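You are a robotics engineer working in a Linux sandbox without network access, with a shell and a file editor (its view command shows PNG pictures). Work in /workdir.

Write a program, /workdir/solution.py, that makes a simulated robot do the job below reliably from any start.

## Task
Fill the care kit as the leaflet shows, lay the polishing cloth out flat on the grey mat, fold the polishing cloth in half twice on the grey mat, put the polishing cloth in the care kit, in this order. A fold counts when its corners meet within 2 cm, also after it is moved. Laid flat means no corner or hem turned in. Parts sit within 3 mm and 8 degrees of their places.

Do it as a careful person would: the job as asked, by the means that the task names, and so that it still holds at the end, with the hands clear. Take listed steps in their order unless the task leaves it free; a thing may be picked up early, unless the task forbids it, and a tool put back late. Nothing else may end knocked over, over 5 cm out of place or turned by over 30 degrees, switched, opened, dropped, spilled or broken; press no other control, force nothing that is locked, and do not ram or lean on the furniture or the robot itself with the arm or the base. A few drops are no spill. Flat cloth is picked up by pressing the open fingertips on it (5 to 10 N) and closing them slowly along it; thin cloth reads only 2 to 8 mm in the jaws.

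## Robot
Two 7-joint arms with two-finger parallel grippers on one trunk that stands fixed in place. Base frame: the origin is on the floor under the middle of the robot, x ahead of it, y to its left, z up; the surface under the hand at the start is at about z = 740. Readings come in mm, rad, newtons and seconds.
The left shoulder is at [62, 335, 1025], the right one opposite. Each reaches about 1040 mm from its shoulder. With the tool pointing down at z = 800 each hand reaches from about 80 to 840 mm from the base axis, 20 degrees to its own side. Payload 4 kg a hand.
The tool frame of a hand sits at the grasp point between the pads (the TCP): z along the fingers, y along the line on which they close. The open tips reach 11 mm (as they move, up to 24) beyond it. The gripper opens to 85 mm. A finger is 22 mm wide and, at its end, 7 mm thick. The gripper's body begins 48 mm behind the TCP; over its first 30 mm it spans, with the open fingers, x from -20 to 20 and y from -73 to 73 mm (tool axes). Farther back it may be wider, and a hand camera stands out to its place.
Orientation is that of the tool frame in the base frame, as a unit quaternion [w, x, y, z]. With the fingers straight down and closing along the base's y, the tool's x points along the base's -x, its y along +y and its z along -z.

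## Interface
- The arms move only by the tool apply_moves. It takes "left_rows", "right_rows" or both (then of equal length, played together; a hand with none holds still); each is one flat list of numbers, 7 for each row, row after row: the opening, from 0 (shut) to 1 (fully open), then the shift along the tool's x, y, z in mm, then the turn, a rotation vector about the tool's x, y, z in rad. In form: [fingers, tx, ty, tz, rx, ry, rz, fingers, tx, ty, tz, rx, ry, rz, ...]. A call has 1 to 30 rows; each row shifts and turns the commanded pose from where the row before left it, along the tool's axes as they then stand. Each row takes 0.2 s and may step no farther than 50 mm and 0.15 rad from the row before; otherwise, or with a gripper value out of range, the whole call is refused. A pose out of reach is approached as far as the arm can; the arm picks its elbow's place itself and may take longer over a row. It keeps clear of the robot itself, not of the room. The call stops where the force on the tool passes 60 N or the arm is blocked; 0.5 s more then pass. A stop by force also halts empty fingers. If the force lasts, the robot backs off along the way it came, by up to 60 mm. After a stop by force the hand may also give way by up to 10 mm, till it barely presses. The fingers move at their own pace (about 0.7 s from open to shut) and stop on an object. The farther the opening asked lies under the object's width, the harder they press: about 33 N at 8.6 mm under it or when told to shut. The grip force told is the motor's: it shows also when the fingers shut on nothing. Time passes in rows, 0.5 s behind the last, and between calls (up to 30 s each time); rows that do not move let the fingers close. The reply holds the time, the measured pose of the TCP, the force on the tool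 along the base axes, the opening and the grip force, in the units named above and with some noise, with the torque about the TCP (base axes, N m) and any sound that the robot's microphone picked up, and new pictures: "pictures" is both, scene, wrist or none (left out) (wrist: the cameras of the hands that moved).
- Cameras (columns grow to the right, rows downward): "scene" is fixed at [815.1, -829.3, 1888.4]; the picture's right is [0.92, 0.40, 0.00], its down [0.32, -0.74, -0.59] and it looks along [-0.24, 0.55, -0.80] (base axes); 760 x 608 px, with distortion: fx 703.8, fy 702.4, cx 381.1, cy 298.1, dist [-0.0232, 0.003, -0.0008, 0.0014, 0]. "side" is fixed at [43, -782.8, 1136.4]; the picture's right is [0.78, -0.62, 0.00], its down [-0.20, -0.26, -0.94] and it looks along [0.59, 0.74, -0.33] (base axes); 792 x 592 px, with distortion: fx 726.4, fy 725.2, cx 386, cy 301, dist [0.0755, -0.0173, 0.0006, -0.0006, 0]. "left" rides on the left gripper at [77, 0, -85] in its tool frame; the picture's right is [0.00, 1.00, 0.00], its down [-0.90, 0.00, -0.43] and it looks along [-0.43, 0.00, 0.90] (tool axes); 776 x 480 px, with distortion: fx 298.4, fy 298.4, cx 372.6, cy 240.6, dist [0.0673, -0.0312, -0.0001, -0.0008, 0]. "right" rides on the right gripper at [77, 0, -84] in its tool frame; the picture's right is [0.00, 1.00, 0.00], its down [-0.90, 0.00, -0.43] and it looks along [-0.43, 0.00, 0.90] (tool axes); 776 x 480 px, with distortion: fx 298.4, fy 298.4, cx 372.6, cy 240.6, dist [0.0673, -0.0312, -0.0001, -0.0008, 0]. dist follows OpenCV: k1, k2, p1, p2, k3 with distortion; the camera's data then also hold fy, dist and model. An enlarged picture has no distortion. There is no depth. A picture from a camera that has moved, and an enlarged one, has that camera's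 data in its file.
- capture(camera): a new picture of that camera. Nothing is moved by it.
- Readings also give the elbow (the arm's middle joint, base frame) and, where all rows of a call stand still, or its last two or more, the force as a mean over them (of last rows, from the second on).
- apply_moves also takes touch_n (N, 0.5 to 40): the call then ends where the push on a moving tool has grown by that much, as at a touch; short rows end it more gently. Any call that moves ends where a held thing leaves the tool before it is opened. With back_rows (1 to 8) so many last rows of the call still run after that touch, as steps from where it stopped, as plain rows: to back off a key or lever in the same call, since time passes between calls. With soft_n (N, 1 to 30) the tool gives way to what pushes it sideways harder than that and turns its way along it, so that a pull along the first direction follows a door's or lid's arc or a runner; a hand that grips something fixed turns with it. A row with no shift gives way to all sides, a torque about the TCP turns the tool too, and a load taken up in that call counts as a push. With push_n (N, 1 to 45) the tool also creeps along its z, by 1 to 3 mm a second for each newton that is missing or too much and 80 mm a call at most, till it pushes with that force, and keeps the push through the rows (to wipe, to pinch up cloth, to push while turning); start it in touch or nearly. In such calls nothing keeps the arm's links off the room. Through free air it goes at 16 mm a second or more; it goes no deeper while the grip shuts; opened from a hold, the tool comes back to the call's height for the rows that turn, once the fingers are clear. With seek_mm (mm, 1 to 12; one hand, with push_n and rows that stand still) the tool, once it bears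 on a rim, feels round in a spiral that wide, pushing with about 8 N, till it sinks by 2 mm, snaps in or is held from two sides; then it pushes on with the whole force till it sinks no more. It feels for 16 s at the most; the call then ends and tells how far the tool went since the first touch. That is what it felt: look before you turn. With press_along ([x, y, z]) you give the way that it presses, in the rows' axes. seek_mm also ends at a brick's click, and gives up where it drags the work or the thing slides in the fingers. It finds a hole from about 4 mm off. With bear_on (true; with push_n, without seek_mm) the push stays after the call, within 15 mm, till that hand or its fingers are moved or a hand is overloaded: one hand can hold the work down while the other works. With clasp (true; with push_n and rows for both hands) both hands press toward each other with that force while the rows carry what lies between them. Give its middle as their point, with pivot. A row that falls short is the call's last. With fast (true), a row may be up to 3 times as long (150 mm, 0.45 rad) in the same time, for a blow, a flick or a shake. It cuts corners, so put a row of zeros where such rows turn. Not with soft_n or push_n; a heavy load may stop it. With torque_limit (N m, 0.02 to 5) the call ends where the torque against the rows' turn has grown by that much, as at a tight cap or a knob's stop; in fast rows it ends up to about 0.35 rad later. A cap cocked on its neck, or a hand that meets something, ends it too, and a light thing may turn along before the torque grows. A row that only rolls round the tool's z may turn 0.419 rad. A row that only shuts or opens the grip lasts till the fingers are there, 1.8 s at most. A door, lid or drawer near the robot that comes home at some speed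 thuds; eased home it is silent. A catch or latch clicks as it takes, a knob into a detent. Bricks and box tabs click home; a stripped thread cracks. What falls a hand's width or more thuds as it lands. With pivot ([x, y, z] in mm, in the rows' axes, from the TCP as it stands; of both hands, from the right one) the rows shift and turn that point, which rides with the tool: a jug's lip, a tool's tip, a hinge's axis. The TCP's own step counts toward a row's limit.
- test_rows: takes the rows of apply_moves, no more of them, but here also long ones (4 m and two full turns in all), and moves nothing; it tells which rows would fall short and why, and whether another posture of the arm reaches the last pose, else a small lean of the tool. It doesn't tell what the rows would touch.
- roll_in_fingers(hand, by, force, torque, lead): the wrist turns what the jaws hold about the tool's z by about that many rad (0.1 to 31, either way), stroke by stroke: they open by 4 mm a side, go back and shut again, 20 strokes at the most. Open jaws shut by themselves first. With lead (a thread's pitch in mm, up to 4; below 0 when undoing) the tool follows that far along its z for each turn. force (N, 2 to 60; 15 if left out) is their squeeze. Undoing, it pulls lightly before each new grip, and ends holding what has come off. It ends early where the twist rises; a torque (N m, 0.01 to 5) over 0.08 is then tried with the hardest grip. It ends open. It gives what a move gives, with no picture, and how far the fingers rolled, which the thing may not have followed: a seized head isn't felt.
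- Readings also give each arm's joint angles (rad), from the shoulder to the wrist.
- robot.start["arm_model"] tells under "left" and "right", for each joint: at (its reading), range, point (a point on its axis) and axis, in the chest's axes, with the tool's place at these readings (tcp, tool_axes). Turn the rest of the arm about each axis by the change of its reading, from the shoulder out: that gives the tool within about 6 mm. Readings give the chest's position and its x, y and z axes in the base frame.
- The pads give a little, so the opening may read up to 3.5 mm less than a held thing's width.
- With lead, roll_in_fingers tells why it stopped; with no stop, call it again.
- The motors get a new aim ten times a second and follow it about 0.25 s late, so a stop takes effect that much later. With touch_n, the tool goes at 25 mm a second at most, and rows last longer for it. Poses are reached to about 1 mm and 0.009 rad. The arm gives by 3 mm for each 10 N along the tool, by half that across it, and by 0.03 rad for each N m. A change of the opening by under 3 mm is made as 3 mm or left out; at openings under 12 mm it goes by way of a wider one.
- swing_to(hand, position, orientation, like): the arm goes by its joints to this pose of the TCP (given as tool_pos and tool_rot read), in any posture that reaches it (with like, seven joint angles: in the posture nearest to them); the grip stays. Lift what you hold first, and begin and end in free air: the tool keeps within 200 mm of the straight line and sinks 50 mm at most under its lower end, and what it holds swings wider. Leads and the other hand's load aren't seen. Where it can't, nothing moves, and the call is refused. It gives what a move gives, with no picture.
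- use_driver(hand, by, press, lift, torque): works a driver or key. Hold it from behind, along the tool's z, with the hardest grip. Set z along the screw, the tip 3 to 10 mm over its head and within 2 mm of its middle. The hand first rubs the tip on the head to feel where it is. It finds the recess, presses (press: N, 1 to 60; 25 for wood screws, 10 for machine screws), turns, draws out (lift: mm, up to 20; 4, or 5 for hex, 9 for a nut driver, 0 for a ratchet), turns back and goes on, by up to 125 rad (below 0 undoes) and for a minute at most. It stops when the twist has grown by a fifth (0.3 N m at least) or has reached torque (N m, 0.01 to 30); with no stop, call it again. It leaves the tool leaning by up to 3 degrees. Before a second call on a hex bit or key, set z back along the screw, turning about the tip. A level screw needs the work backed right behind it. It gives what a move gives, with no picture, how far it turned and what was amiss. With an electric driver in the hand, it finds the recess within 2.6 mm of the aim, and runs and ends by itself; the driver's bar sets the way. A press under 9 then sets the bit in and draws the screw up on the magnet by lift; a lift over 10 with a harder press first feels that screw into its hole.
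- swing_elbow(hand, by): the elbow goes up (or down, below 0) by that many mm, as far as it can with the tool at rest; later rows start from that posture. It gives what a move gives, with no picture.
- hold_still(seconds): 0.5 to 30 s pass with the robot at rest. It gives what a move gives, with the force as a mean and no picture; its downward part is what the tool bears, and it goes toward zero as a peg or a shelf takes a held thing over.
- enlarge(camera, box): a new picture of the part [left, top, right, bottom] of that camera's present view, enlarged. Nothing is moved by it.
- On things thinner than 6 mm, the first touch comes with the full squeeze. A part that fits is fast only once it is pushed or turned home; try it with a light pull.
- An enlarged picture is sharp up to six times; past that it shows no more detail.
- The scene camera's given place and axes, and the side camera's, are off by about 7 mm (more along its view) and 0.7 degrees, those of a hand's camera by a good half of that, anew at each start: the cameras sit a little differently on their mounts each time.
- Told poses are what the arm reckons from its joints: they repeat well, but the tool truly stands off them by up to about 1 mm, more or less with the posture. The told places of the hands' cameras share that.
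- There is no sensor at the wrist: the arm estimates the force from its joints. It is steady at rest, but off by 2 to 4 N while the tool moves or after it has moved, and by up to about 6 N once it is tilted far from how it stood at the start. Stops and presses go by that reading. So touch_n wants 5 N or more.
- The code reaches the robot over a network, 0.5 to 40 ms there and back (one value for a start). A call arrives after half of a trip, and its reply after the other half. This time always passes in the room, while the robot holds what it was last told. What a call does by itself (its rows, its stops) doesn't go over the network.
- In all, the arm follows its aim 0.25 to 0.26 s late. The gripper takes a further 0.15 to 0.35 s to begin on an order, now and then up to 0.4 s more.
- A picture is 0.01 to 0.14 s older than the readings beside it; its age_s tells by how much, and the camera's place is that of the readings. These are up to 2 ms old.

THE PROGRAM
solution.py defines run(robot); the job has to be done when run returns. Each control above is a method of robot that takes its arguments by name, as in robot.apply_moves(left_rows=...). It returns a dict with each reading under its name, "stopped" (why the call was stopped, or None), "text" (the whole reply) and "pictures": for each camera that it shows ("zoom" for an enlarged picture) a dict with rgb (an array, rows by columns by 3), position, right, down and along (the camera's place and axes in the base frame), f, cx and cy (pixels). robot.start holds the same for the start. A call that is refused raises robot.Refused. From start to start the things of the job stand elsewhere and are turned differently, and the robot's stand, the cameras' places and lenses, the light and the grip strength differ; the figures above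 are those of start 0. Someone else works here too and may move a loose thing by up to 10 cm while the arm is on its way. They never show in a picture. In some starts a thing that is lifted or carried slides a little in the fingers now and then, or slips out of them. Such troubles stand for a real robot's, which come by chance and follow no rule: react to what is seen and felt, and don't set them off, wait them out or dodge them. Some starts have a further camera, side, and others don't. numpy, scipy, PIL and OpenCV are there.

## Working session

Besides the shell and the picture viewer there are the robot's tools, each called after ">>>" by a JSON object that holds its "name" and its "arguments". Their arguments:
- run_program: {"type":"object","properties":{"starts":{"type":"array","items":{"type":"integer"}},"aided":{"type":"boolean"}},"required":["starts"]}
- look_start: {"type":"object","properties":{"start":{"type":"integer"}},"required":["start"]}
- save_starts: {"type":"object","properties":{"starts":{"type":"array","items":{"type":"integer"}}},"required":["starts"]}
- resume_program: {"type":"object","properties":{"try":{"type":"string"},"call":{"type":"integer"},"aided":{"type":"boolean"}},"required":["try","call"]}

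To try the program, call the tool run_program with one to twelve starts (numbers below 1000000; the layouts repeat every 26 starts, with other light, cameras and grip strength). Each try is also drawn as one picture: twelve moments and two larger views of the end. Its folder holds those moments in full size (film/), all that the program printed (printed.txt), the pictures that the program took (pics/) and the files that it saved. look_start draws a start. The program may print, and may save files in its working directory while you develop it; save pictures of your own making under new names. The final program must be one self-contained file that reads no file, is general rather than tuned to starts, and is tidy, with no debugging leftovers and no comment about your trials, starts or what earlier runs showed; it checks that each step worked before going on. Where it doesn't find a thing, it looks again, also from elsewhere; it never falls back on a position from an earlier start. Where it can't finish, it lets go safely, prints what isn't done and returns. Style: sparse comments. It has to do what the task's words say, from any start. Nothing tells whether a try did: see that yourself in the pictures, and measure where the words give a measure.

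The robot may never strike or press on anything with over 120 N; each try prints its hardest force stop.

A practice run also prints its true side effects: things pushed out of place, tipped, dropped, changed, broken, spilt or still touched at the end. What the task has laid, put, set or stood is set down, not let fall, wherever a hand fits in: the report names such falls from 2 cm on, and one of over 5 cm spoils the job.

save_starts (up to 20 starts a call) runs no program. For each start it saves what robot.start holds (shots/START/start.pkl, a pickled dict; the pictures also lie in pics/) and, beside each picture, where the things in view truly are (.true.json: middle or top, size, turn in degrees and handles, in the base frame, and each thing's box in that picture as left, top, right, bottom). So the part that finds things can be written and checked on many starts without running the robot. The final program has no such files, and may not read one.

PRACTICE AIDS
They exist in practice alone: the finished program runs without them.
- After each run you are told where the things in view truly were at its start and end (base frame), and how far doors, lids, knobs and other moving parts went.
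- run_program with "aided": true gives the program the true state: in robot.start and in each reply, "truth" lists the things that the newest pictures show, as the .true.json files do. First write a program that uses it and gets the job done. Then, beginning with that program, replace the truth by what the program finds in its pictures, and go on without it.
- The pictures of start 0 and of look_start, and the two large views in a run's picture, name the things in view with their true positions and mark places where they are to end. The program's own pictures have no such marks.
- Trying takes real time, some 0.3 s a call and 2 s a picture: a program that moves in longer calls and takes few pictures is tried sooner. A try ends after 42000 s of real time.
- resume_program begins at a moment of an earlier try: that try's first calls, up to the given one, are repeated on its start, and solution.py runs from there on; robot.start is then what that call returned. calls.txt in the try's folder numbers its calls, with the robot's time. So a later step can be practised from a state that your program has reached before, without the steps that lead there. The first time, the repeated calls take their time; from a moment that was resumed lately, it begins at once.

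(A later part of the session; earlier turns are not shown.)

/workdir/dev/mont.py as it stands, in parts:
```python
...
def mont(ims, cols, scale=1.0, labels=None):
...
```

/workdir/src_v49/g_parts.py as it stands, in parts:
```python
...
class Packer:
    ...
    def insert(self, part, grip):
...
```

```bash
cd /workdir && for s in 368 375 378 367; do echo "=== $s"; cut -c1-230 runs/050_start$s/log.txt | grep -v "^cal\|stops so far: .$" ; done; cat dev/tv.py dev/show.sh dev/mkr.sh dev/e4.py
```

```text
=== 368
{'press': 4, 'tail': 12.5, 'inset': 11, 'drag': 26, 'pre': 26, 'thick': 2.4, 'sweep': 5, 'pin': 42, 'drop': 'one'}
  [6] see A=0.418 L=[347, 57, 301, 139] tips=[65, 119, 84, 88, 98] T [[488, 96], [424, 30], [683, -49], [736, 184]] open=0.45 top=771 max=348
[6] t=31.4 flatten
[6] t=31.4 stroke
  [8] see A=0.486 L=[345, 54, 290, 168] tips=[117, 86, 89, 98, 74] T [[488, 94], [433, 38], [687, -72], [739, 203]] open=0.52 top=768 max=348
[8] t=38.7 spread
   pinch 38 l=2.2/5 r=7.8/14
    hung l=2.2/5 r=7.0/12 [[364, 165, 809], [389, -90, 795], [408, -54, 1050], [396, 133, 1037]]
   MISHAP Slipped('forced')
[12] t=50.1 put_down
[13] t=51.0 trail
  [19] see A=0.376 L=[25, 298, 100, 325] tips=[109, 121, 107, 100] T [[596, 81], [500, 7], [606, 87], [560, 300]] open=0.39 top=771 max=299
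   reached 1 False
[19] t=70.4 flatten
[19] t=70.4 shake_out
   pinch 38 l=4.4/2 r=84.7/0
[22] t=83.5 trail
  [27] see A=0.369 L=[148, 307, 110, 191] tips=[84, 95] T [[601, 66], [545, -70], [567, -49], [505, 182]] open=0.38 top=767 max=255
   pinch 38 l=3.3/4 r=84.7/0
[30] t=115.4 trail
  [35] see A=0.457 L=[37, 348, 195, 252] tips=[103, 94, 95, 85, 126] T [[650, 151], [474, 0], [637, 96], [548, 368]] open=0.47 top=782 max=375
[35] t=132.6 spread
   pinch 38 l=2.2/22 r=3.3/3
    hung l=2.2/22 r=3.0/2 [[781, 75, 815], [742, -129, 976], [786, 9, 837], [740, 206, 975]]
    half 21.043951317479667 3.5 l=2.2/23 r=3.7/4 [[762, 70, 851], [742, -155, 975], [765, 33, 841], [740, 229, 974]]
  [52] see A=0.467 L=[50, 377, 15, 380] tips=[94, 98, 99, 89] T [[639, 73], [481, -150], [643, 28], [471, 257]] open=0.49 top=758 max=407
[52] t=168.4 spread
   pinch 38 l=2.2/6 r=2.2/6
    hung l=1.9/7 r=2.2/6 [[405, -55, 1063], [388, -87, 802], [404, -55, 1052], [396, 150, 1051]]
    half 9.0 4.8 l=2.2/7 r=3.3/8 [[405, -68, 1062], [372, -90, 801], [403, -73, 1053], [395, 156, 1044]]
  [64] see A=0.462 L=[35, 389, 249, 258] tips=[78, 108, 119, 87] T [[754, -72], [472, -97], [743, -98], [745, 188]] open=0.5 top=762 max=395
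   reached 1 False
TROUBLE Enough()
[64] t=193.3 trouble | l p=[509.7, 154.9, 999.5] F=[-0.3, -1.1, -0.2] w=85.1 gf=0.0 | r p=[509.1, -75.8, 1000.0] F=[-0.5, 0.0, -1.6] w=85.1 gf=0.0
=== 375
{'press': 4, 'tail': 18, 'inset': 11, 'drag': 70, 'pre': 26, 'thick': 2.4, 'sweep': 4, 'pin': 34, 'drop': 'both'}
  [6] see A=0.426 L=[137, 341, 57, 302] tips=[80, 122, 85, 88, 98] T [[589, 17], [571, -70], [826, -7], [750, 224]] open=0.44 top=772 max=344
[6] t=31.4 flatten
[6] t=31.4 stroke
  [8] see A=0.487 L=[164, 343, 57, 290] tips=[75, 118, 83, 93, 97] T [[590, 14], [574, -62], [841, -23], [741, 242]] open=0.51 top=769 max=347
[8] t=39.3 spread
   pinch 38 l=2.1/13 r=2.3/6
    hung l=2.1/13 r=2.3/6 [[388, 170, 810], [425, -95, 817], [399, -53, 1038], [408, 133, 1042]]
   MISHAP Slipped('forced')
[13] t=54.4 put_down
  [16] see A=0.282 L=[99, 249, 94, 218] tips=[106, 114, 97, 90, 101, 106] T [[535, 161], [598, -71], [621, -85], [610, 123]] open=0.3 top=788 max=261
   reached 1 False
[16] t=57.6 flatten
[16] t=57.6 shake_out
   pinch 38 l=2.3/36 r=85.3/0
[19] t=67.2 trail
  [24] see A=0.403 L=[103, 280, 93, 315] tips=[112, 93, 117, 94] T [[631, 153], [594, -125], [633, -164], [657, 83]] open=0.41 top=771 max=317
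   pinch 38 l=2.3/6 r=85.3/0
[27] t=97.6 trail
  [32] see A=0.477 L=[269, 169, 183, 284] tips=[124, 115, 98, 81, 82] T [[589, 366], [706, 100], [578, -25], [485, 105]] open=0.5 top=775 max=391
[32] t=114.0 spread
   pinch 38 l=1.6/36 r=3.1/5
    hung l=1.6/36 r=2.1/36 [[789, 205, 984], [819, -14, 867], [781, -146, 979], [751, 31, 798]]
    half 14.0 3.7 l=1.6/36 r=2.1/36 [[790, 223, 984], [802, 3, 868], [783, -165, 976], [777, 36, 813]]
  [46] see A=0.397 L=[32, 394, 12, 410] tips=[118, 83, 85] T [[538, 246], [644, 2], [537, -173], [673, 35]] open=0.42 top=760 max=419
[46] t=141.7 spread
   pinch 38 l=2.3/6 r=2.3/7
    hung l=2.3/5 r=2.3/6 [[409, 143, 1049], [377, 126, 857], [387, -115, 816], [398, -50, 1036]]
    half 14.0 3.0 l=2.3/5 r=2.9/8 [[408, 154, 1043], [370, 145, 890], [389, -65, 813], [396, -74, 1037]]
  [60] see A=0.691 L=[200, 238, 281, 286] tips=[97, 112, 108, 78, 97] T [[795, 162], [596, 147], [518, -75], [792, -122]] open=0.72 top=773 max=365
   reached 1 False
[60] t=175.2 flatten
[60] t=175.2 stroke
  [62] see A=0.735 L=[199, 257, 288, 289] tips=[95, 105, 109, 80, 93] T [[809, 152], [607, 155], [529, -87], [812, -134]] open=0.76 top=765 max=368
[62] t=182.8 spread
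   pinch 38 l=2.9/36 r=2.1/8
    hung l=2.9/36 r=2.1/7 [[373, 141, 1005], [349, 170, 908], [381, -7, 810], [395, -58, 1038]]
    half 4.0 3.6 l=2.9/36 r=2.1/8 [[374, 149, 1005], [357, 177, 907], [372, -5, 815], [395, -69, 1039]]
  [72] see A=0.676 L=[199, 226, 275, 273] tips=[98, 102, 93] T [[739, 145], [596, 178], [528, -34], [794, -90]] open=0.7 top=772 max=333
   reached 1 False
TROUBLE Enough()
[72] t=207.4 trouble | l p=[544.8, 155.0, 999.8] F=[-0.3, -0.8, -1.8] w=85.3 gf=0.0 | r p=[544.7, -76.3, 999.3] F=[-1.4, -2.6, -1.6] w=84.8 gf=0.2
=== 378
{'press': 4, 'tail': 18, 'inset': 11, 'drag': 70, 'pre': 26, 'thick': 2.4, 'sweep': 4, 'pin': 34, 'drop': 'one'}
  [6] see A=0.414 L=[336, 59, 289, 151] tips=[89, 116, 81, 85, 91] T [[471, 107], [433, 33], [697, 27], [673, 272]] open=0.44 top=770 max=339
[6] t=27.7 flatten
[6] t=27.7 stroke
  [8] see A=0.477 L=[340, 59, 280, 171] tips=[85, 116, 91, 92, 90] T [[471, 106], [437, 37], [708, 7], [667, 291]] open=0.51 top=769 max=343
[8] t=34.7 spread
   pinch 38 l=2.2/26 r=2.5/6
    hung l=2.2/26 r=2.5/6 [[274, 218, 805], [270, -51, 805], [302, 0, 1038], [300, 197, 1043]]
   MISHAP Slipped('forced')
[12] t=47.9 put_down
[13] t=48.9 trail
  [19] see A=0.407 L=[16, 314, 130, 397] tips=[91, 92, 85, 107] T [[492, 214], [475, 23], [550, 204], [495, 424]] open=0.42 top=774 max=401
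   reached 1 False
[19] t=67.9 flatten
[19] t=67.9 shake_out
   pinch 38 l=2.9/5 r=85.3/0
[22] t=82.2 trail
  [27] see A=0.291 L=[147, 203, 62, 291] tips=[105, 105, 90, 102, 111] T [[456, 137], [546, 215], [568, 92], [496, -7]] open=0.31 top=771 max=228
   pinch 38 l=4.0/3 r=85.3/0
[30] t=112.1 trail
  [35] see A=0.360 L=[7, 354, 24, 356] tips=[100, 91] T [[482, 285], [488, 419], [452, 179], [521, 48]] open=0.38 top=773 max=372
[35] t=130.1 spread
   pinch 38 l=3.2/4 r=2.2/26
    hung l=2.5/26 r=2.2/26 [[642, 124, 826], [692, 253, 969], [698, 77, 801], [694, -67, 961]]
    half 7.211407694647022 3.9 l=2.5/26 r=2.2/26 [[641, 115, 847], [692, 269, 969], [682, 75, 815], [695, -82, 961]]
  [48] see A=0.482 L=[28, 396, 57, 352] tips=[91, 109, 91] T [[535, 117], [427, 300], [592, 115], [417, -103]] open=0.5 top=766 max=403
[48] t=161.2 spread
   pinch 38 l=6.8/14 r=2.5/6
    hung l=1.4/26 r=2.5/5 [[318, 246, 878], [355, 172, 1059], [319, 14, 1050], [307, -22, 805]]
    half 20.988332613139477 0.9 l=1.4/26 r=2.5/5 [[291, 263, 871], [346, 200, 1046], [320, -19, 1048], [274, -17, 801]]
  [66] see A=0.903 L=[280, 291, 286, 280] tips=[90, 104, 94, 94] T [[474, 262], [750, 205], [705, -76], [420, -26]] open=0.93 top=756 max=409
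[66] t=201.2 tug
[66] t=201.2 stroke
  [68] see A=0.940 L=[291, 288, 292, 293] tips=[91, 100, 95, 93] T [[478, 260], [768, 208], [710, -84], [421, -24]] open=0.97 top=749 max=417
[68] t=208.6 tug
[68] t=208.6 stroke
  [70] see A=0.942 L=[295, 294, 293, 290] tips=[90, 104, 94, 82] T [[473, 266], [765, 207], [709, -83], [418, -26]] open=0.98 top=748 max=421
[70] t=214.5 tug
[70] t=214.5 stroke
  [72] see A=0.949 L=[293, 293, 294, 294] tips=[91, 100, 97, 84] T [[475, 264], [767, 209], [712, -84], [420, -26]] open=0.98 top=748 max=421
   reached 1 True
TROUBLE Enough()
[72] t=221.9 trouble | l p=[508.2, 207.3, 999.6] F=[-0.9, 0.1, -1.7] w=85.3 gf=0.1 | r p=[507.9, -24.3, 999.7] F=[0.3, 0.5, 1.8] w=85.3 gf=0.0
=== 367
{'press': 4, 'tail': 12.5, 'inset': 11, 'drag': 26, 'pre': 26, 'thick': 2.4, 'sweep': 5, 'pin': 42, 'drop': 'first'}
  [6] see A=0.421 L=[344, 58, 298, 143] tips=[85, 121, 82, 89, 94] T [[582, 40], [531, -36], [797, -73], [809, 169]] open=0.44 top=771 max=345
[6] t=32.1 flatten
[6] t=32.1 shake_out
   pinch 38 l=6.8/9 r=85.2/0
[9] t=45.0 trail
  [14] see A=0.378 L=[97, 323, 70, 251] tips=[98, 114, 112, 100, 111] T [[604, 58], [603, -148], [710, -37], [662, 141]] open=0.4 top=778 max=295
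   pinch 38 l=2.0/23 r=85.2/0
[17] t=72.0 trail
  [22] see A=0.423 L=[55, 343, 67, 315] tips=[127, 87, 114] T [[588, 60], [748, -53], [612, 74], [655, 291]] open=0.44 top=768 max=356
[22] t=89.1 spread
   pinch 38 l=4.0/3 r=2.0/24
    hung l=2.8/24 r=2.0/24 [[823, 3, 844], [843, -169, 976], [809, -1, 811], [844, 150, 974]]
    half -1.1819037244011668 3.2 l=2.8/24 r=2.0/24 [[821, 4, 860], [843, -180, 976], [803, 0, 830], [844, 161, 974]]
  [33] see A=0.342 L=[56, 313, 51, 337] tips=[91, 98, 126, 111, 112] T [[669, -4], [598, -196], [716, -11], [592, 169]] open=0.37 top=768 max=365
[33] t=118.4 spread
   pinch 38 l=4.5/6 r=8.5/13
    hung l=3.2/4 r=8.0/13 [[491, 108, 896], [443, -107, 805], [501, -95, 1043], [494, 84, 1056]]
    half 5.363563239677845 4.0 l=4.5/6 r=8.5/13 [[478, 108, 903], [425, -39, 815], [502, -120, 1044], [494, 107, 1048]]
  [50] see A=0.523 L=[216, 137, 291, 256] tips=[98, 99, 86, 99] T [[668, 87], [573, -43], [847, -152], [827, 125]] open=0.54 top=772 max=305
   reached 1 False
[50] t=154.7 flatten
[50] t=154.7 stroke
  [52] see A=0.565 L=[230, 145, 291, 283] tips=[96, 93, 76, 108, 127] T [[673, 85], [588, -60], [867, -157], [839, 127]] open=0.58 top=775 max=313
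[52] t=162.6 spread
   pinch 38 l=3.5/3 r=2.5/6
    hung l=3.5/3 r=2.5/6 [[384, 124, 912], [473, -71, 814], [499, -107, 1047], [483, 115, 1043]]
    half 11.5 3.1 l=4.5/5 r=2.8/6 [[408, 144, 904], [442, -67, 817], [499, -122, 1047], [482, 123, 1032]]
  [65] see A=0.664 L=[202, 217, 285, 277] tips=[99, 100, 103, 102] T [[631, 65], [575, -77], [855, -150], [799, 132]] open=0.68 top=761 max=310
   reached 1 False
TROUBLE Enough()
[65] t=190.6 trouble | l p=[594.8, 104.0, 1001.7] F=[0.1, 0.1, 0.6] w=85.2 gf=0.1 | r p=[593.6, -124.5, 1001.1] F=[0.9, -1.4, 1.0] w=85.2 gf=0.0
# top views:  python dev/tv.py cols scale half run:call,call ...   (call '*' = all looks)
import sys; exec(open('/workdir/dev/pv.py').read())
ims=[];lab=[]; half=int(sys.argv[3])
for arg in sys.argv[4:]:
    run,calls=arg.split(':'); run=glob.glob(f'/workdir/runs/{run[:3]}_start{run[4:]}*')[0]; V=list(views_of(run))
    calls=[int(c) for c in re.findall(r'\[(\d+)\] see',open(run+'/log.txt').read())] if calls=='*' else [int(c) for c in calls.split(',')]
    for c in calls:
        c=max(x[0] for x in V if x[0]<=c); vs=[v for n,h,v,T,r in V if n==c]; T=[T for n,h,v,T,r in V if n==c][0]; m=T['grey mat_top']['top'] if half>200 else T['polishing cloth']['centre']
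        ch=Chart(vec(m[0],m[1],742 if half>200 else m[2]),(half,half),half/230)
        v=vs[-1]; im=np.uint8(np.clip(v.sample(v.rgb,ch.points),0,255))[::-1,::-1,::-1].copy()
        if len(vs)>1:
            cl=v.sample(v.clear,ch.points)[::-1,::-1]<.5; im[cl]=np.uint8(np.clip(vs[0].sample(vs[0].rgb,ch.points),0,255))[::-1,::-1,::-1][cl]
        for i,p in enumerate(T['polishing cloth']['own_corners']):
            q=v.hit(v.rays(v.project(vec(*p))),ch.origin[2]); u=(ch.origin+2*half-q)[:2]/ch.cell
            cv2.circle(im,(int(u[1]),int(u[0])),3,((0,0,255),(0,160,0),(255,0,0),(255,0,255))[i],1)
        ims.append(im); lab.append(f"{run.split('start')[1]}/{c}")
cv2.imwrite('/workdir/view/z.png',mont(ims,int(sys.argv[1]),float(sys.argv[2]),lab))
#!/bin/bash
cd /workdir; date; for r in $(ls runs | tail -${1:-1}); do tail -n +2 runs/$r/log.txt | cut -c1-240; done
python - "$@" <<'PY'
import sys, glob, cv2, os
sys.path.insert(0, 'dev'); from mont import mont
n = int(sys.argv[1]) if len(sys.argv) > 1 else 1
fs = [f for r in sorted(os.listdir('runs'))[-n:] for f in sorted(glob.glob(f'runs/{r}/pics/*zoom.png'))]; W = int(sys.argv[3]) if len(sys.argv) > 3 else 520
ims = [cv2.resize(cv2.imread(f), (W, int(W * .78)), interpolation=cv2.INTER_AREA) for f in fs]
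if ims: cv2.imwrite('view/z.png', mont(ims, int(sys.argv[2]) if len(sys.argv) > 2 else 3, 1.0, [f[5:8] + '/' + f[-12:-9] for f in fs]))
PY
#!/bin/bash
# dev/mkr.sh source_run experiment.py : builds a resume experiment
cd /workdir; n=$(ls runs | tail -1 | cut -c1-3); cat src/[a-i]_*.py dev/spy.py dev/wc.py dev/w0.py dev/v0.py "$2" > solution.py
echo "FIRST = $((10#$n + 1))" >> solution.py; echo "CAL = \"$(grep -h '^cal' runs/$1/log.txt | head -1)\"" >> solution.py; python dev/undef.py solution.py
def tell(f, tag, centre=None, half=100):
    if centre is not None: snap(f.arms, centre, half)
    log('   ', tag, widths(f.arms), [f.arms.read(h, 'contact_force') for h in HANDS], ints(tc()[0]))
def run(robot):
    arms, f = resumed(robot, CAL); log(os.getcwd(), variant())
    square = f.look(azimuth=0); f.look_in_kit()
    pin, half, thick = [(46, 58, 4.2), (46, 58, 2.0), (30, 58, 3.0)][variant() % 3]
    point, across = square.line(1)
    frame = Frame(*point[:2], bearing(across) + 90)
    x, y = frame.local(square.points).T
    centre = (y[x < pin].min() + y[x < pin].max()) / 2
    C = frame.at(50, centre, TABLE + 25); tell(f, 'before', C)
    pins = either_side(frame.at(pin, centre), frame.yaw, half); W = pin + 14
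    def grip(z, w):
        tilt = math.degrees(math.asin(thick / (max(w, 14) + 6)))
        return abreast({h: p - heading(frame.yaw) * w / 2 + UP * z for h, p in pins.items()}, frame.yaw, tilt, w)
    beside = {hand: pose._replace(place=pose.place + heading(frame.yaw + 90) * SIDE[hand] * 30) for hand, pose in grip(110, W).items()}
    arms.go(beside, grip(45, W), grip(14, W)); arms.go(*(grip(z, W) for z in (5, 0, -3, -3, -3))); tell(f, 'down', C)
    ws = np.linspace(W, 13, int((W - 13) / 4) + 1)[1:]; k = len(ws) // 2
    arms.go(*(grip(-3, w) for w in ws[:k])); tell(f, 'half', C)
    arms.go(*(grip(-3, w) for w in ws[k:])); tell(f, '13', C)
    arms.go(grip(-2, 0), grip(-2, 0)); tell(f, 'shut', C)
    arms.go({h: arms.moved(h, heading(frame.yaw) * 10 + UP * 45) for h in HANDS}, step=20); tell(f, 'up45', C + UP * 20)
    arms.go({h: arms.moved(h, heading(frame.yaw) * 30 + UP * 125) for h in HANDS}, step=30); tell(f, 'hang', C + UP * 95 + heading(frame.yaw) * 35, 120)
```

```bash
cd /workdir && python dev/tv.py 4 1.0 115 050_364:38,50 050_366:36,48 050_383:40,52 050_379:39,51 050_386:38,50 050_372:38,50 050_371:38,50 && ls runs/050_start364/pics | head -50; for s in 364 366 383 379 386 372 371; do ls runs/050_start$s/pics | grep -c side; done
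```

```text
000_left.json
000_left.png
000_right.json
000_right.png
000_scene.json
000_scene.png
000_side.json
000_side.png
005_left.json
005_left.png
005_right.json
005_right.png
006_left.json
006_left.png
006_right.json
006_right.png
008_left.json
008_left.png
008_right.json
008_right.png
009_left.json
009_left.png
009_right.json
009_right.png
013_left.json
013_left.png
013_right.json
013_right.png
026_left.json
026_left.png
026_right.json
026_right.png
029_left.json
029_left.png
029_right.json
029_right.png
038_left.json
038_left.png
038_right.json
038_right.png
046_right.json
046_right.png
047_left.json
047_left.png
047_right.json
047_right.png
048_left.json
048_left.png
048_right.json
048_right.png
2
2
2
2
2
2
2
```

View /workdir/view/z.png

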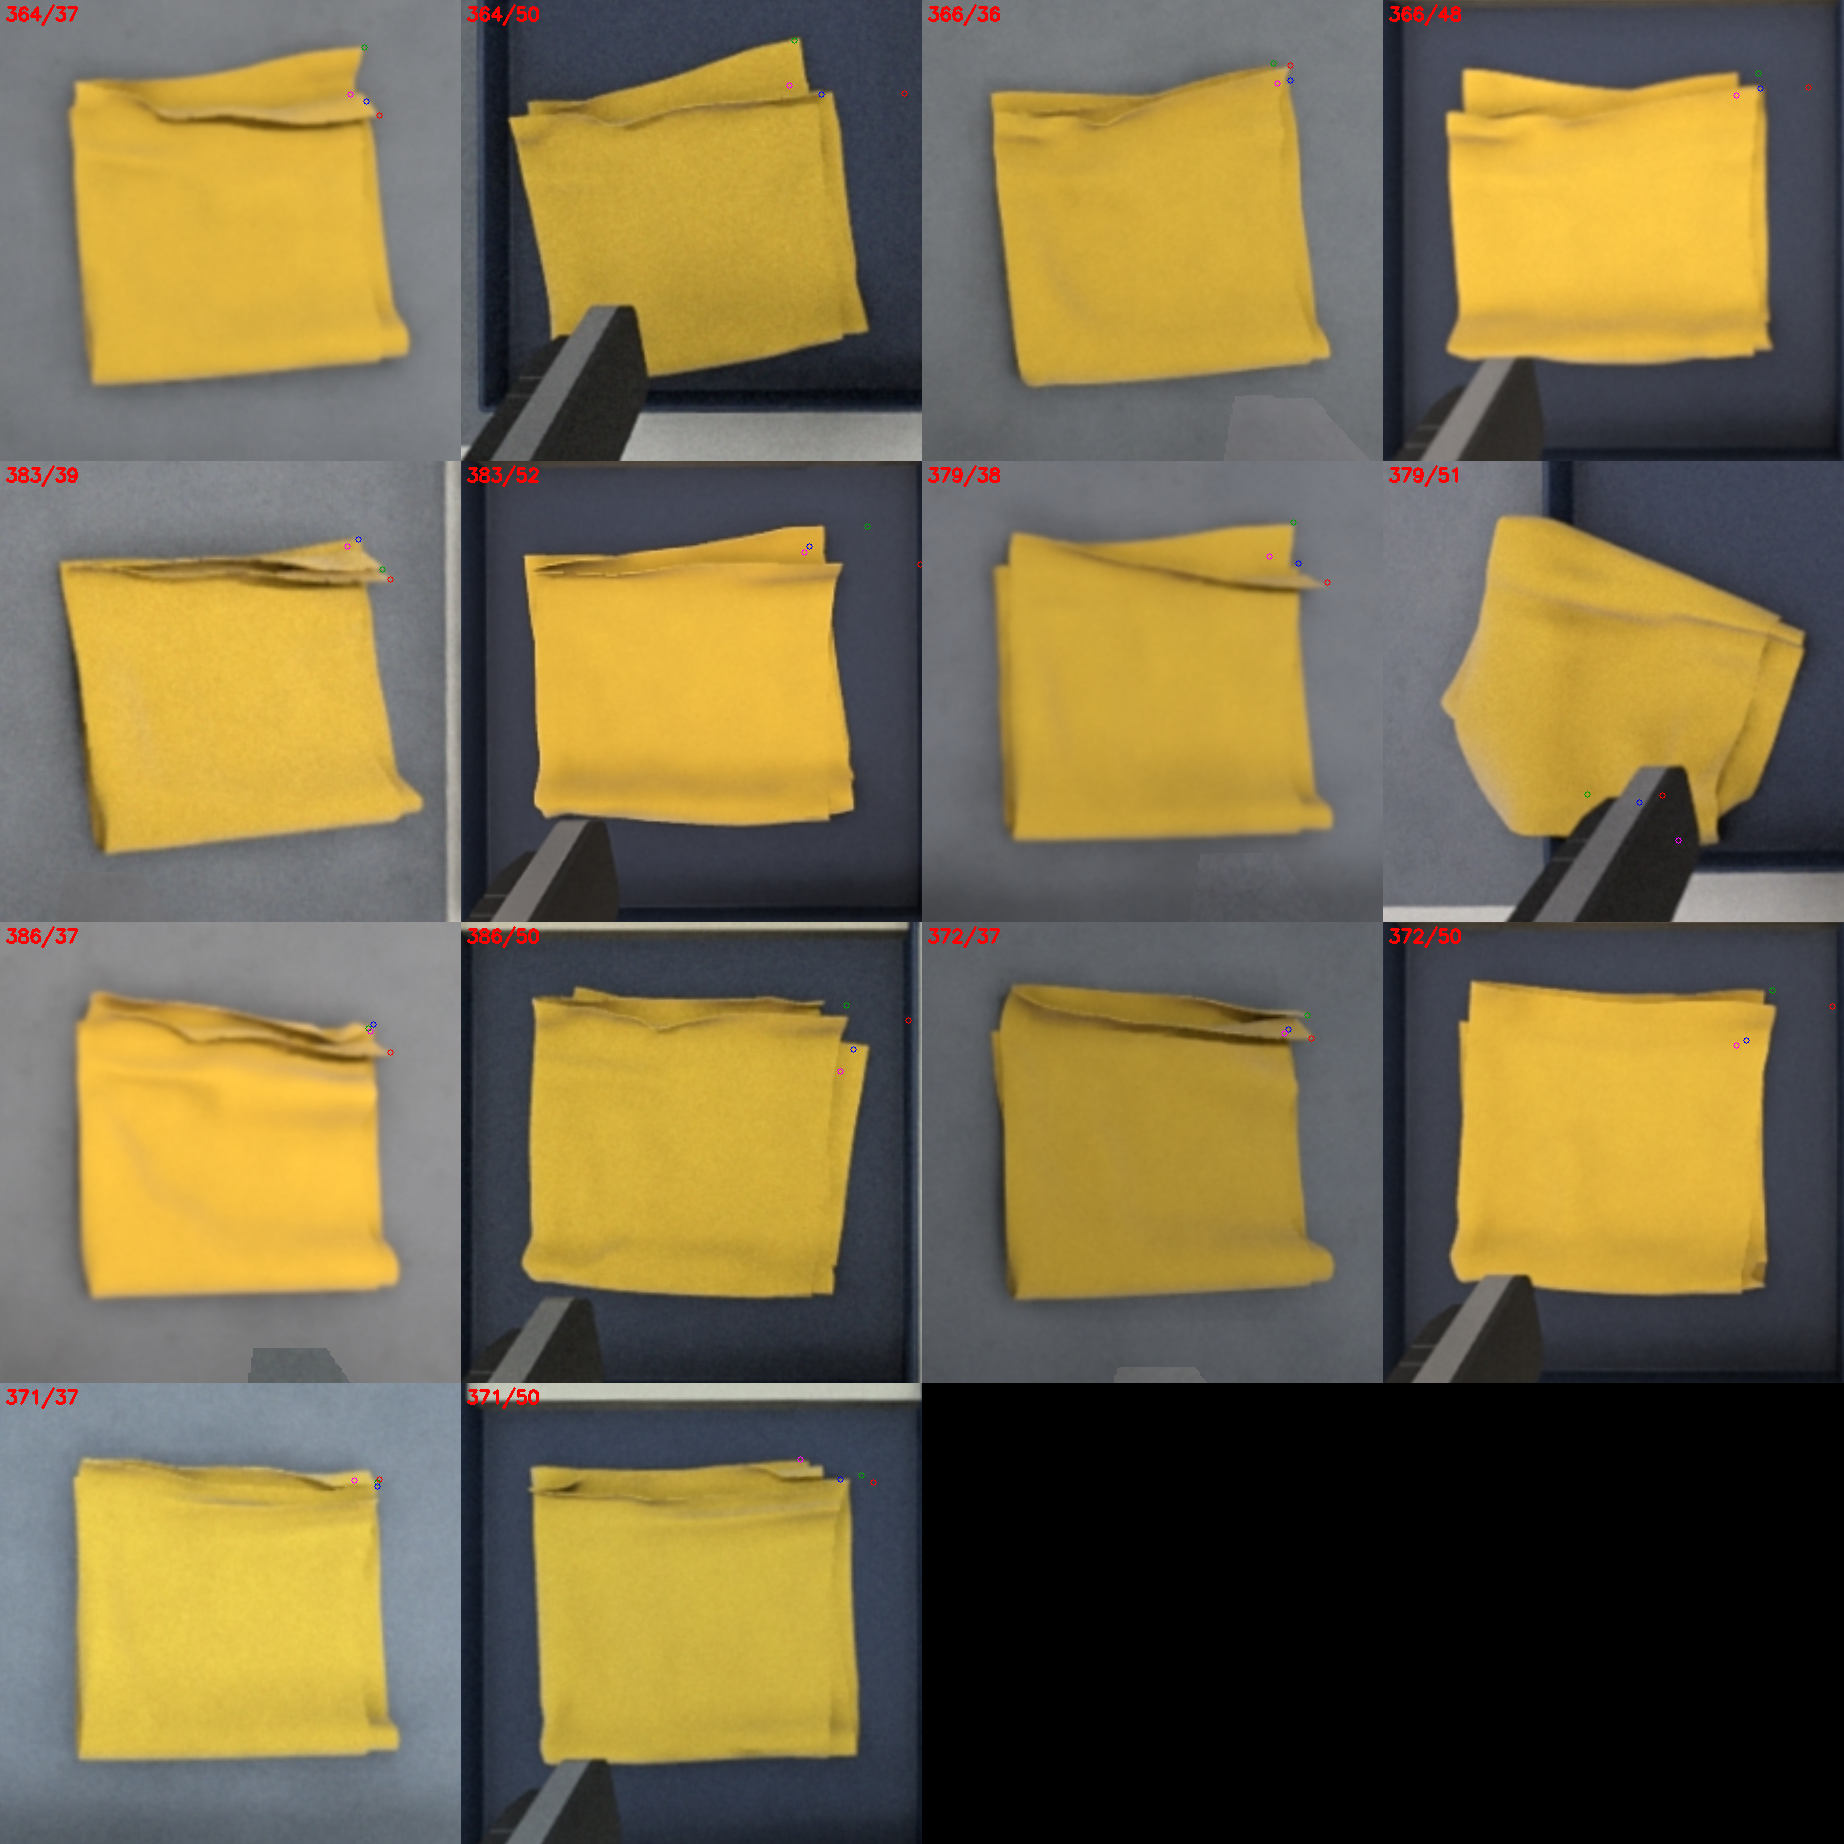

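```bash
cd /workdir && ls dev | tr '\n' ' '; ls runs | tr '\n' ' ' | sed 's/_start/:/g'; echo; for v in src_v23 src_v25; do echo "== $v"; awk '/def fold_twice/,/def stow/' $v/h_cloth.py | head -50; done
```

```text
core0.py crop.py cz.py e1.py e2.py e3.py e4.py e5.py fake.py folds.py ik.py last.sh lg.sh mk.sh mkr.sh mont.py off.py p1.py p2.py p3.py p4.py p5.py p6.py pv.py rel.py show.sh spy.py sq.py t1.py t2.py t3.py t4.py t5.py t6.py t7.py t8.py t9.py top.py truth.py tv.py undef.py v0.py v1.py v2.py w0.py w1.py w2.py wc.py x1.py x2.py x3.py x4.py x5.py x6.py x7.py x8.py x9.py y1.py y2.py z1.py z2.py z3.py zz.sh 003:0 004:0 005:0 006:0 006:1 006:19 007:0 007:104 007:130 007:156 007:182 007:208 007:234 007:26 007:260 007:286 007:52 007:78 008:0 008:1 008:12 008:19 008:6 008:7 009:111 009:137 009:33 009:59 009:7 009:85 010:85 011:111 011:137 011:33 011:59 011:7 011:85 012:59 013:59 014:111 014:137 014:33 014:59 014:7 014:85 015:0 015:1 015:11 015:14 015:15 015:19 015:4 015:7 016:0 017:0 017:1 017:11 017:14 017:19 017:2 017:22 017:3 017:4 017:5 017:6 017:7 018:0 018:1 018:11 018:14 018:19 018:2 018:3 018:5 018:6 018:7 019:0 019:1 019:11 019:14 019:15 019:19 019:2 019:22 019:3 019:4 019:6 019:7 020:104 020:105 020:106 020:107 020:108 020:111 020:112 020:115 020:118 020:119 020:120 020:123 021:118 022:118 023:130 023:131 023:132 023:133 023:134 023:135 023:136 023:138 023:141 023:145 023:149 023:152 024:156 024:157 024:158 024:159 024:160 024:161 024:162 024:164 024:167 024:171 024:175 024:178 025:157 026:157 027:157 028:157 029:157 030:157 031:157 032:157 033:157 034:157 035:157 036:157 037:157 038:157 039:157 040:157 041:157 042:157 043:312 043:313 043:314 043:315 043:316 043:317 043:318 043:319 043:320 043:321 043:322 043:323 044:312 044:317 044:319 044:321 045:338 045:339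 045:340 045:345 045:346 045:353 045:357 045:360 046:353 047:353 048:340 049:340 050:364 050:365 050:366 050:367 050:368 050:371 050:372 050:375 050:378 050:379 050:383 050:386 
== src_v23
    def fold_twice(self, strip, width=50, gap=28, rise=45, inward=12, inset=20, hover=2.5, left_width=42):
        """Gives the outline of the square.

        Pressing fingers drag the upper layer only, so at the open side they just start a ridge;
        lifting the folded side then raises the lower layer into it.
        """
        arms, mat = self.arms, self.mat
        folded, free = strip.middle(0), strip.middle(2)
        across = unit(folded - free)
        azimuth = bearing(across) - 90
        left, right = folded - across * 12 + UP, free + across * inset + UP

        def grip(z, w):
            return {**abreast({"left": left + UP * z}, azimuth, 0, w),
                    **abreast({"right": right + UP * z}, azimuth, 0, gap + (width - gap) * max(0, w - 13) / (left_width - 13))}

        def ridge(w):
            return abreast({"right": right + UP * hover}, azimuth, 0, w)

        self.pinch(grip, left_width, grip(70, left_width))
        top = left + UP * rise - across * inward
        arms.go(ridge(gap), ridge(gap), {**abreast({"left": top}, azimuth), "step": 12}, ridge(gap), holding=["left"])
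        self.note("tent")
        views = arms.look(*(ridge(w) for w in np.linspace(gap, 13, 3)[1:]), ridge(0), ridge(0), holding=HANDS)
        self.overhang([views["right"]], right, azimuth)
        half, length = norm(top - right) / 2, (CLOTH_SIZE - width) / 2
        arms.go(*(abreast(either_side(level(top + right) / 2 + UP * (CLOTH + z), azimuth, half), azimuth) for z in (rise + 15, length + 15)),
                step=22, holding=HANDS)
        self.note("hang")
        end = vec(np.clip(560, mat.x - 150, mat.x - 20), np.clip(0, mat.y - 90, mat.y + 90), CLOTH)
        self.lay_square(end, 0, half, length, 48, 44, 22)
        return self.look()

    def note(self, tag):
        pass

    def stow(self, square, pin=40, slant=-6, tilt=28):
== src_v25
    def fold_twice(self, strip, width=42, bare=0.0, inset=6.2, bearing_laid=45, lead=80):
        """Gives the outline of the square.

        Pressing fingers drag only the layer they touch, so at the open side they take the lower one by its bare hem.
        """
        arms, mat = self.arms, self.mat
        folded, free = strip.middle(0), strip.middle(2)
        across = unit(folded - free)
        azimuth = bearing(across) - 90
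        left, right = folded - across * 12 + UP, free + across * inset

        def grip(z, w):
            return abreast({"left": left + UP * z, "right": right + UP * z}, azimuth, 0, w)

        def push(inward, z):
            return abreast({"right": right + across * inward + UP * z}, azimuth, 0, width)

        approach = [grip(70, width)]
        if bare:
            approach += [{**grip(20, width), **push(9, 14)}, {**push(9, -0.3), "step": 7}, push(9, -0.3), {**push(9 + bare, -0.3), "rows": 3},
                         push(9 + bare, -0.3), push(9 + bare, 10)]
        if not self.pinch(grip, width, *approach):
            raise Slipped("the strip was missed")
        views = arms.look({"right": Pose()}, free=False)
        self.overhang([views["right"]], right, azimuth)
        half, length = norm(left - right) / 2, (CLOTH_SIZE - width) / 2
        arms.go({hand: arms.moved(hand, vec(-25, 0, length + 15)) for hand in HANDS}, step=25, holding=HANDS)
        self.note("hang")
        centre = vec(np.clip(590, mat.x - 85, mat.x - 20), np.clip(20, mat.y - 85, mat.y + 85), CLOTH)
        self.lay_square(centre - heading(bearing_laid) * (length - 75), bearing_laid, half, length, lead, 44, 22)
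        return self.look(azimuth=bearing_laid)

    def note(self, tag):
        pass

    def excess(self, square):
        """How far the loose corners stand out beyond a true quarter, lengthwise and sideways, and the frame for that."""
        point, along = square.line(1)
        frame = Frame(*point[:2], bearing(along) + 90)
        x, y = frame.local(square.points).T
        far, right = x[y < y.min() + 35].max(), y[x > x.max() - 35].min()
        return frame, far, right, far - CLOTH_SIZE / 2, y[x > x.max() - 35].max() - right - CLOTH_SIZE / 2

    def shove(self, hand, edge, azimuth, distance):
        """Ploughs an edge toward the robot with the fingertips' lowest corners on the ground."""
        axes = aim(azimuth, least_lean(hand, edge + heading(azimuth) * 20 + UP * 50, azimuth, 14))

        def at(x, z):
            return {hand: touching(edge + heading(azimuth) * (x + 4.5) + UP * z, axes, 12)}
```

```bash
cd /workdir && for s in 364 366 383 379 386 372 371; do echo $s $(ls runs/050_start$s/pics | grep "right.png" | cut -c1-3 | tr '\n' ' '); done; cat dev/mont.py; sed -n 25,40p runs/050_start364/calls.txt | cut -c1-150
```

```text
364 000 005 006 008 009 013 026 029 038 046 047 048 054 058 059 070 072
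366 000 005 006 007 009 012 025 028 037 044 045 046 052 054 055 067 068
383 000 005 006 008 009 013 028 031 034 043 048 050 051 057 060 061 072 074
379 000 005 006 007 009 012 025 028 031 040 046 048 049 055 058 059 070 072
386 000 005 006 007 009 012 025 028 037 045 046 048 053 057 058 069 071
372 000 005 006 008 009 013 027 030 039 044 046 047 053 056 057 068 070
371 000 005 006 007 009 012 027 030 038 044 045 046 052 056 057 068 070
import sys, cv2, numpy as np
def mont(ims, cols, scale=1.0, labels=None):
    out=[]
    h=max(i.shape[0] for i in ims); w=max(i.shape[1] for i in ims)
    for k,i in enumerate(ims):
        c=np.zeros((h,w,3),np.uint8); c[:i.shape[0],:i.shape[1]]=i if i.ndim==3 else i[...,None]
        c=cv2.resize(c,None,fx=scale,fy=scale,interpolation=cv2.INTER_AREA if scale<1 else cv2.INTER_CUBIC)
        if labels: cv2.putText(c,str(labels[k]),(5,20),0,0.6,(0,0,255),2)
        out.append(c)
    while len(out)%cols: out.append(np.zeros_like(out[0]))
    return np.vstack([np.hstack(out[i:i+cols]) for i in range(0,len(out),cols)])
if __name__=='__main__':
    o=sys.argv[1]; cols=int(sys.argv[2]); sc=float(sys.argv[3]); fs=sys.argv[4:]
    cv2.imwrite(o,mont([cv2.imread(f) for f in fs],cols,sc,[f.replace('pics/','').replace('.png','')[-22:] for f in fs]))
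25 90.3 s apply_moves
26 93.9 s apply_moves
27 103.1 s swing_to
28 108.5 s apply_moves
29 110.2 s apply_moves
30 113.3 s apply_moves
31 114.2 s apply_moves
32 115.8 s apply_moves
33 118.9 s apply_moves
34 121.7 s apply_moves
35 126.1 s apply_moves
36 130.2 s apply_moves
37 134.2 s apply_moves
38 143.4 s swing_to
39 146.2 s apply_moves
40 147.8 s apply_moves
```

```bash
cd /workdir && python - <<'E'
import sys,cv2; sys.path.insert(0,'dev'); from mont import mont
P={364:(46,48),366:(44,46),383:(48,51),379:(46,49),386:(45,48),372:(44,47),371:(44,46)}
ims=[];lab=[]
for s,(a,b) in P.items():
    for n in (a,b):
        im=cv2.imread(f'runs/050_start{s}/pics/{n:03d}_right.png'); ims.append(im[200:480,233:513]); lab.append(f'{s}/{n}')
cv2.imwrite('view/z.png',mont(ims,4,1.6,lab))
E
```

```text
(no output)
```

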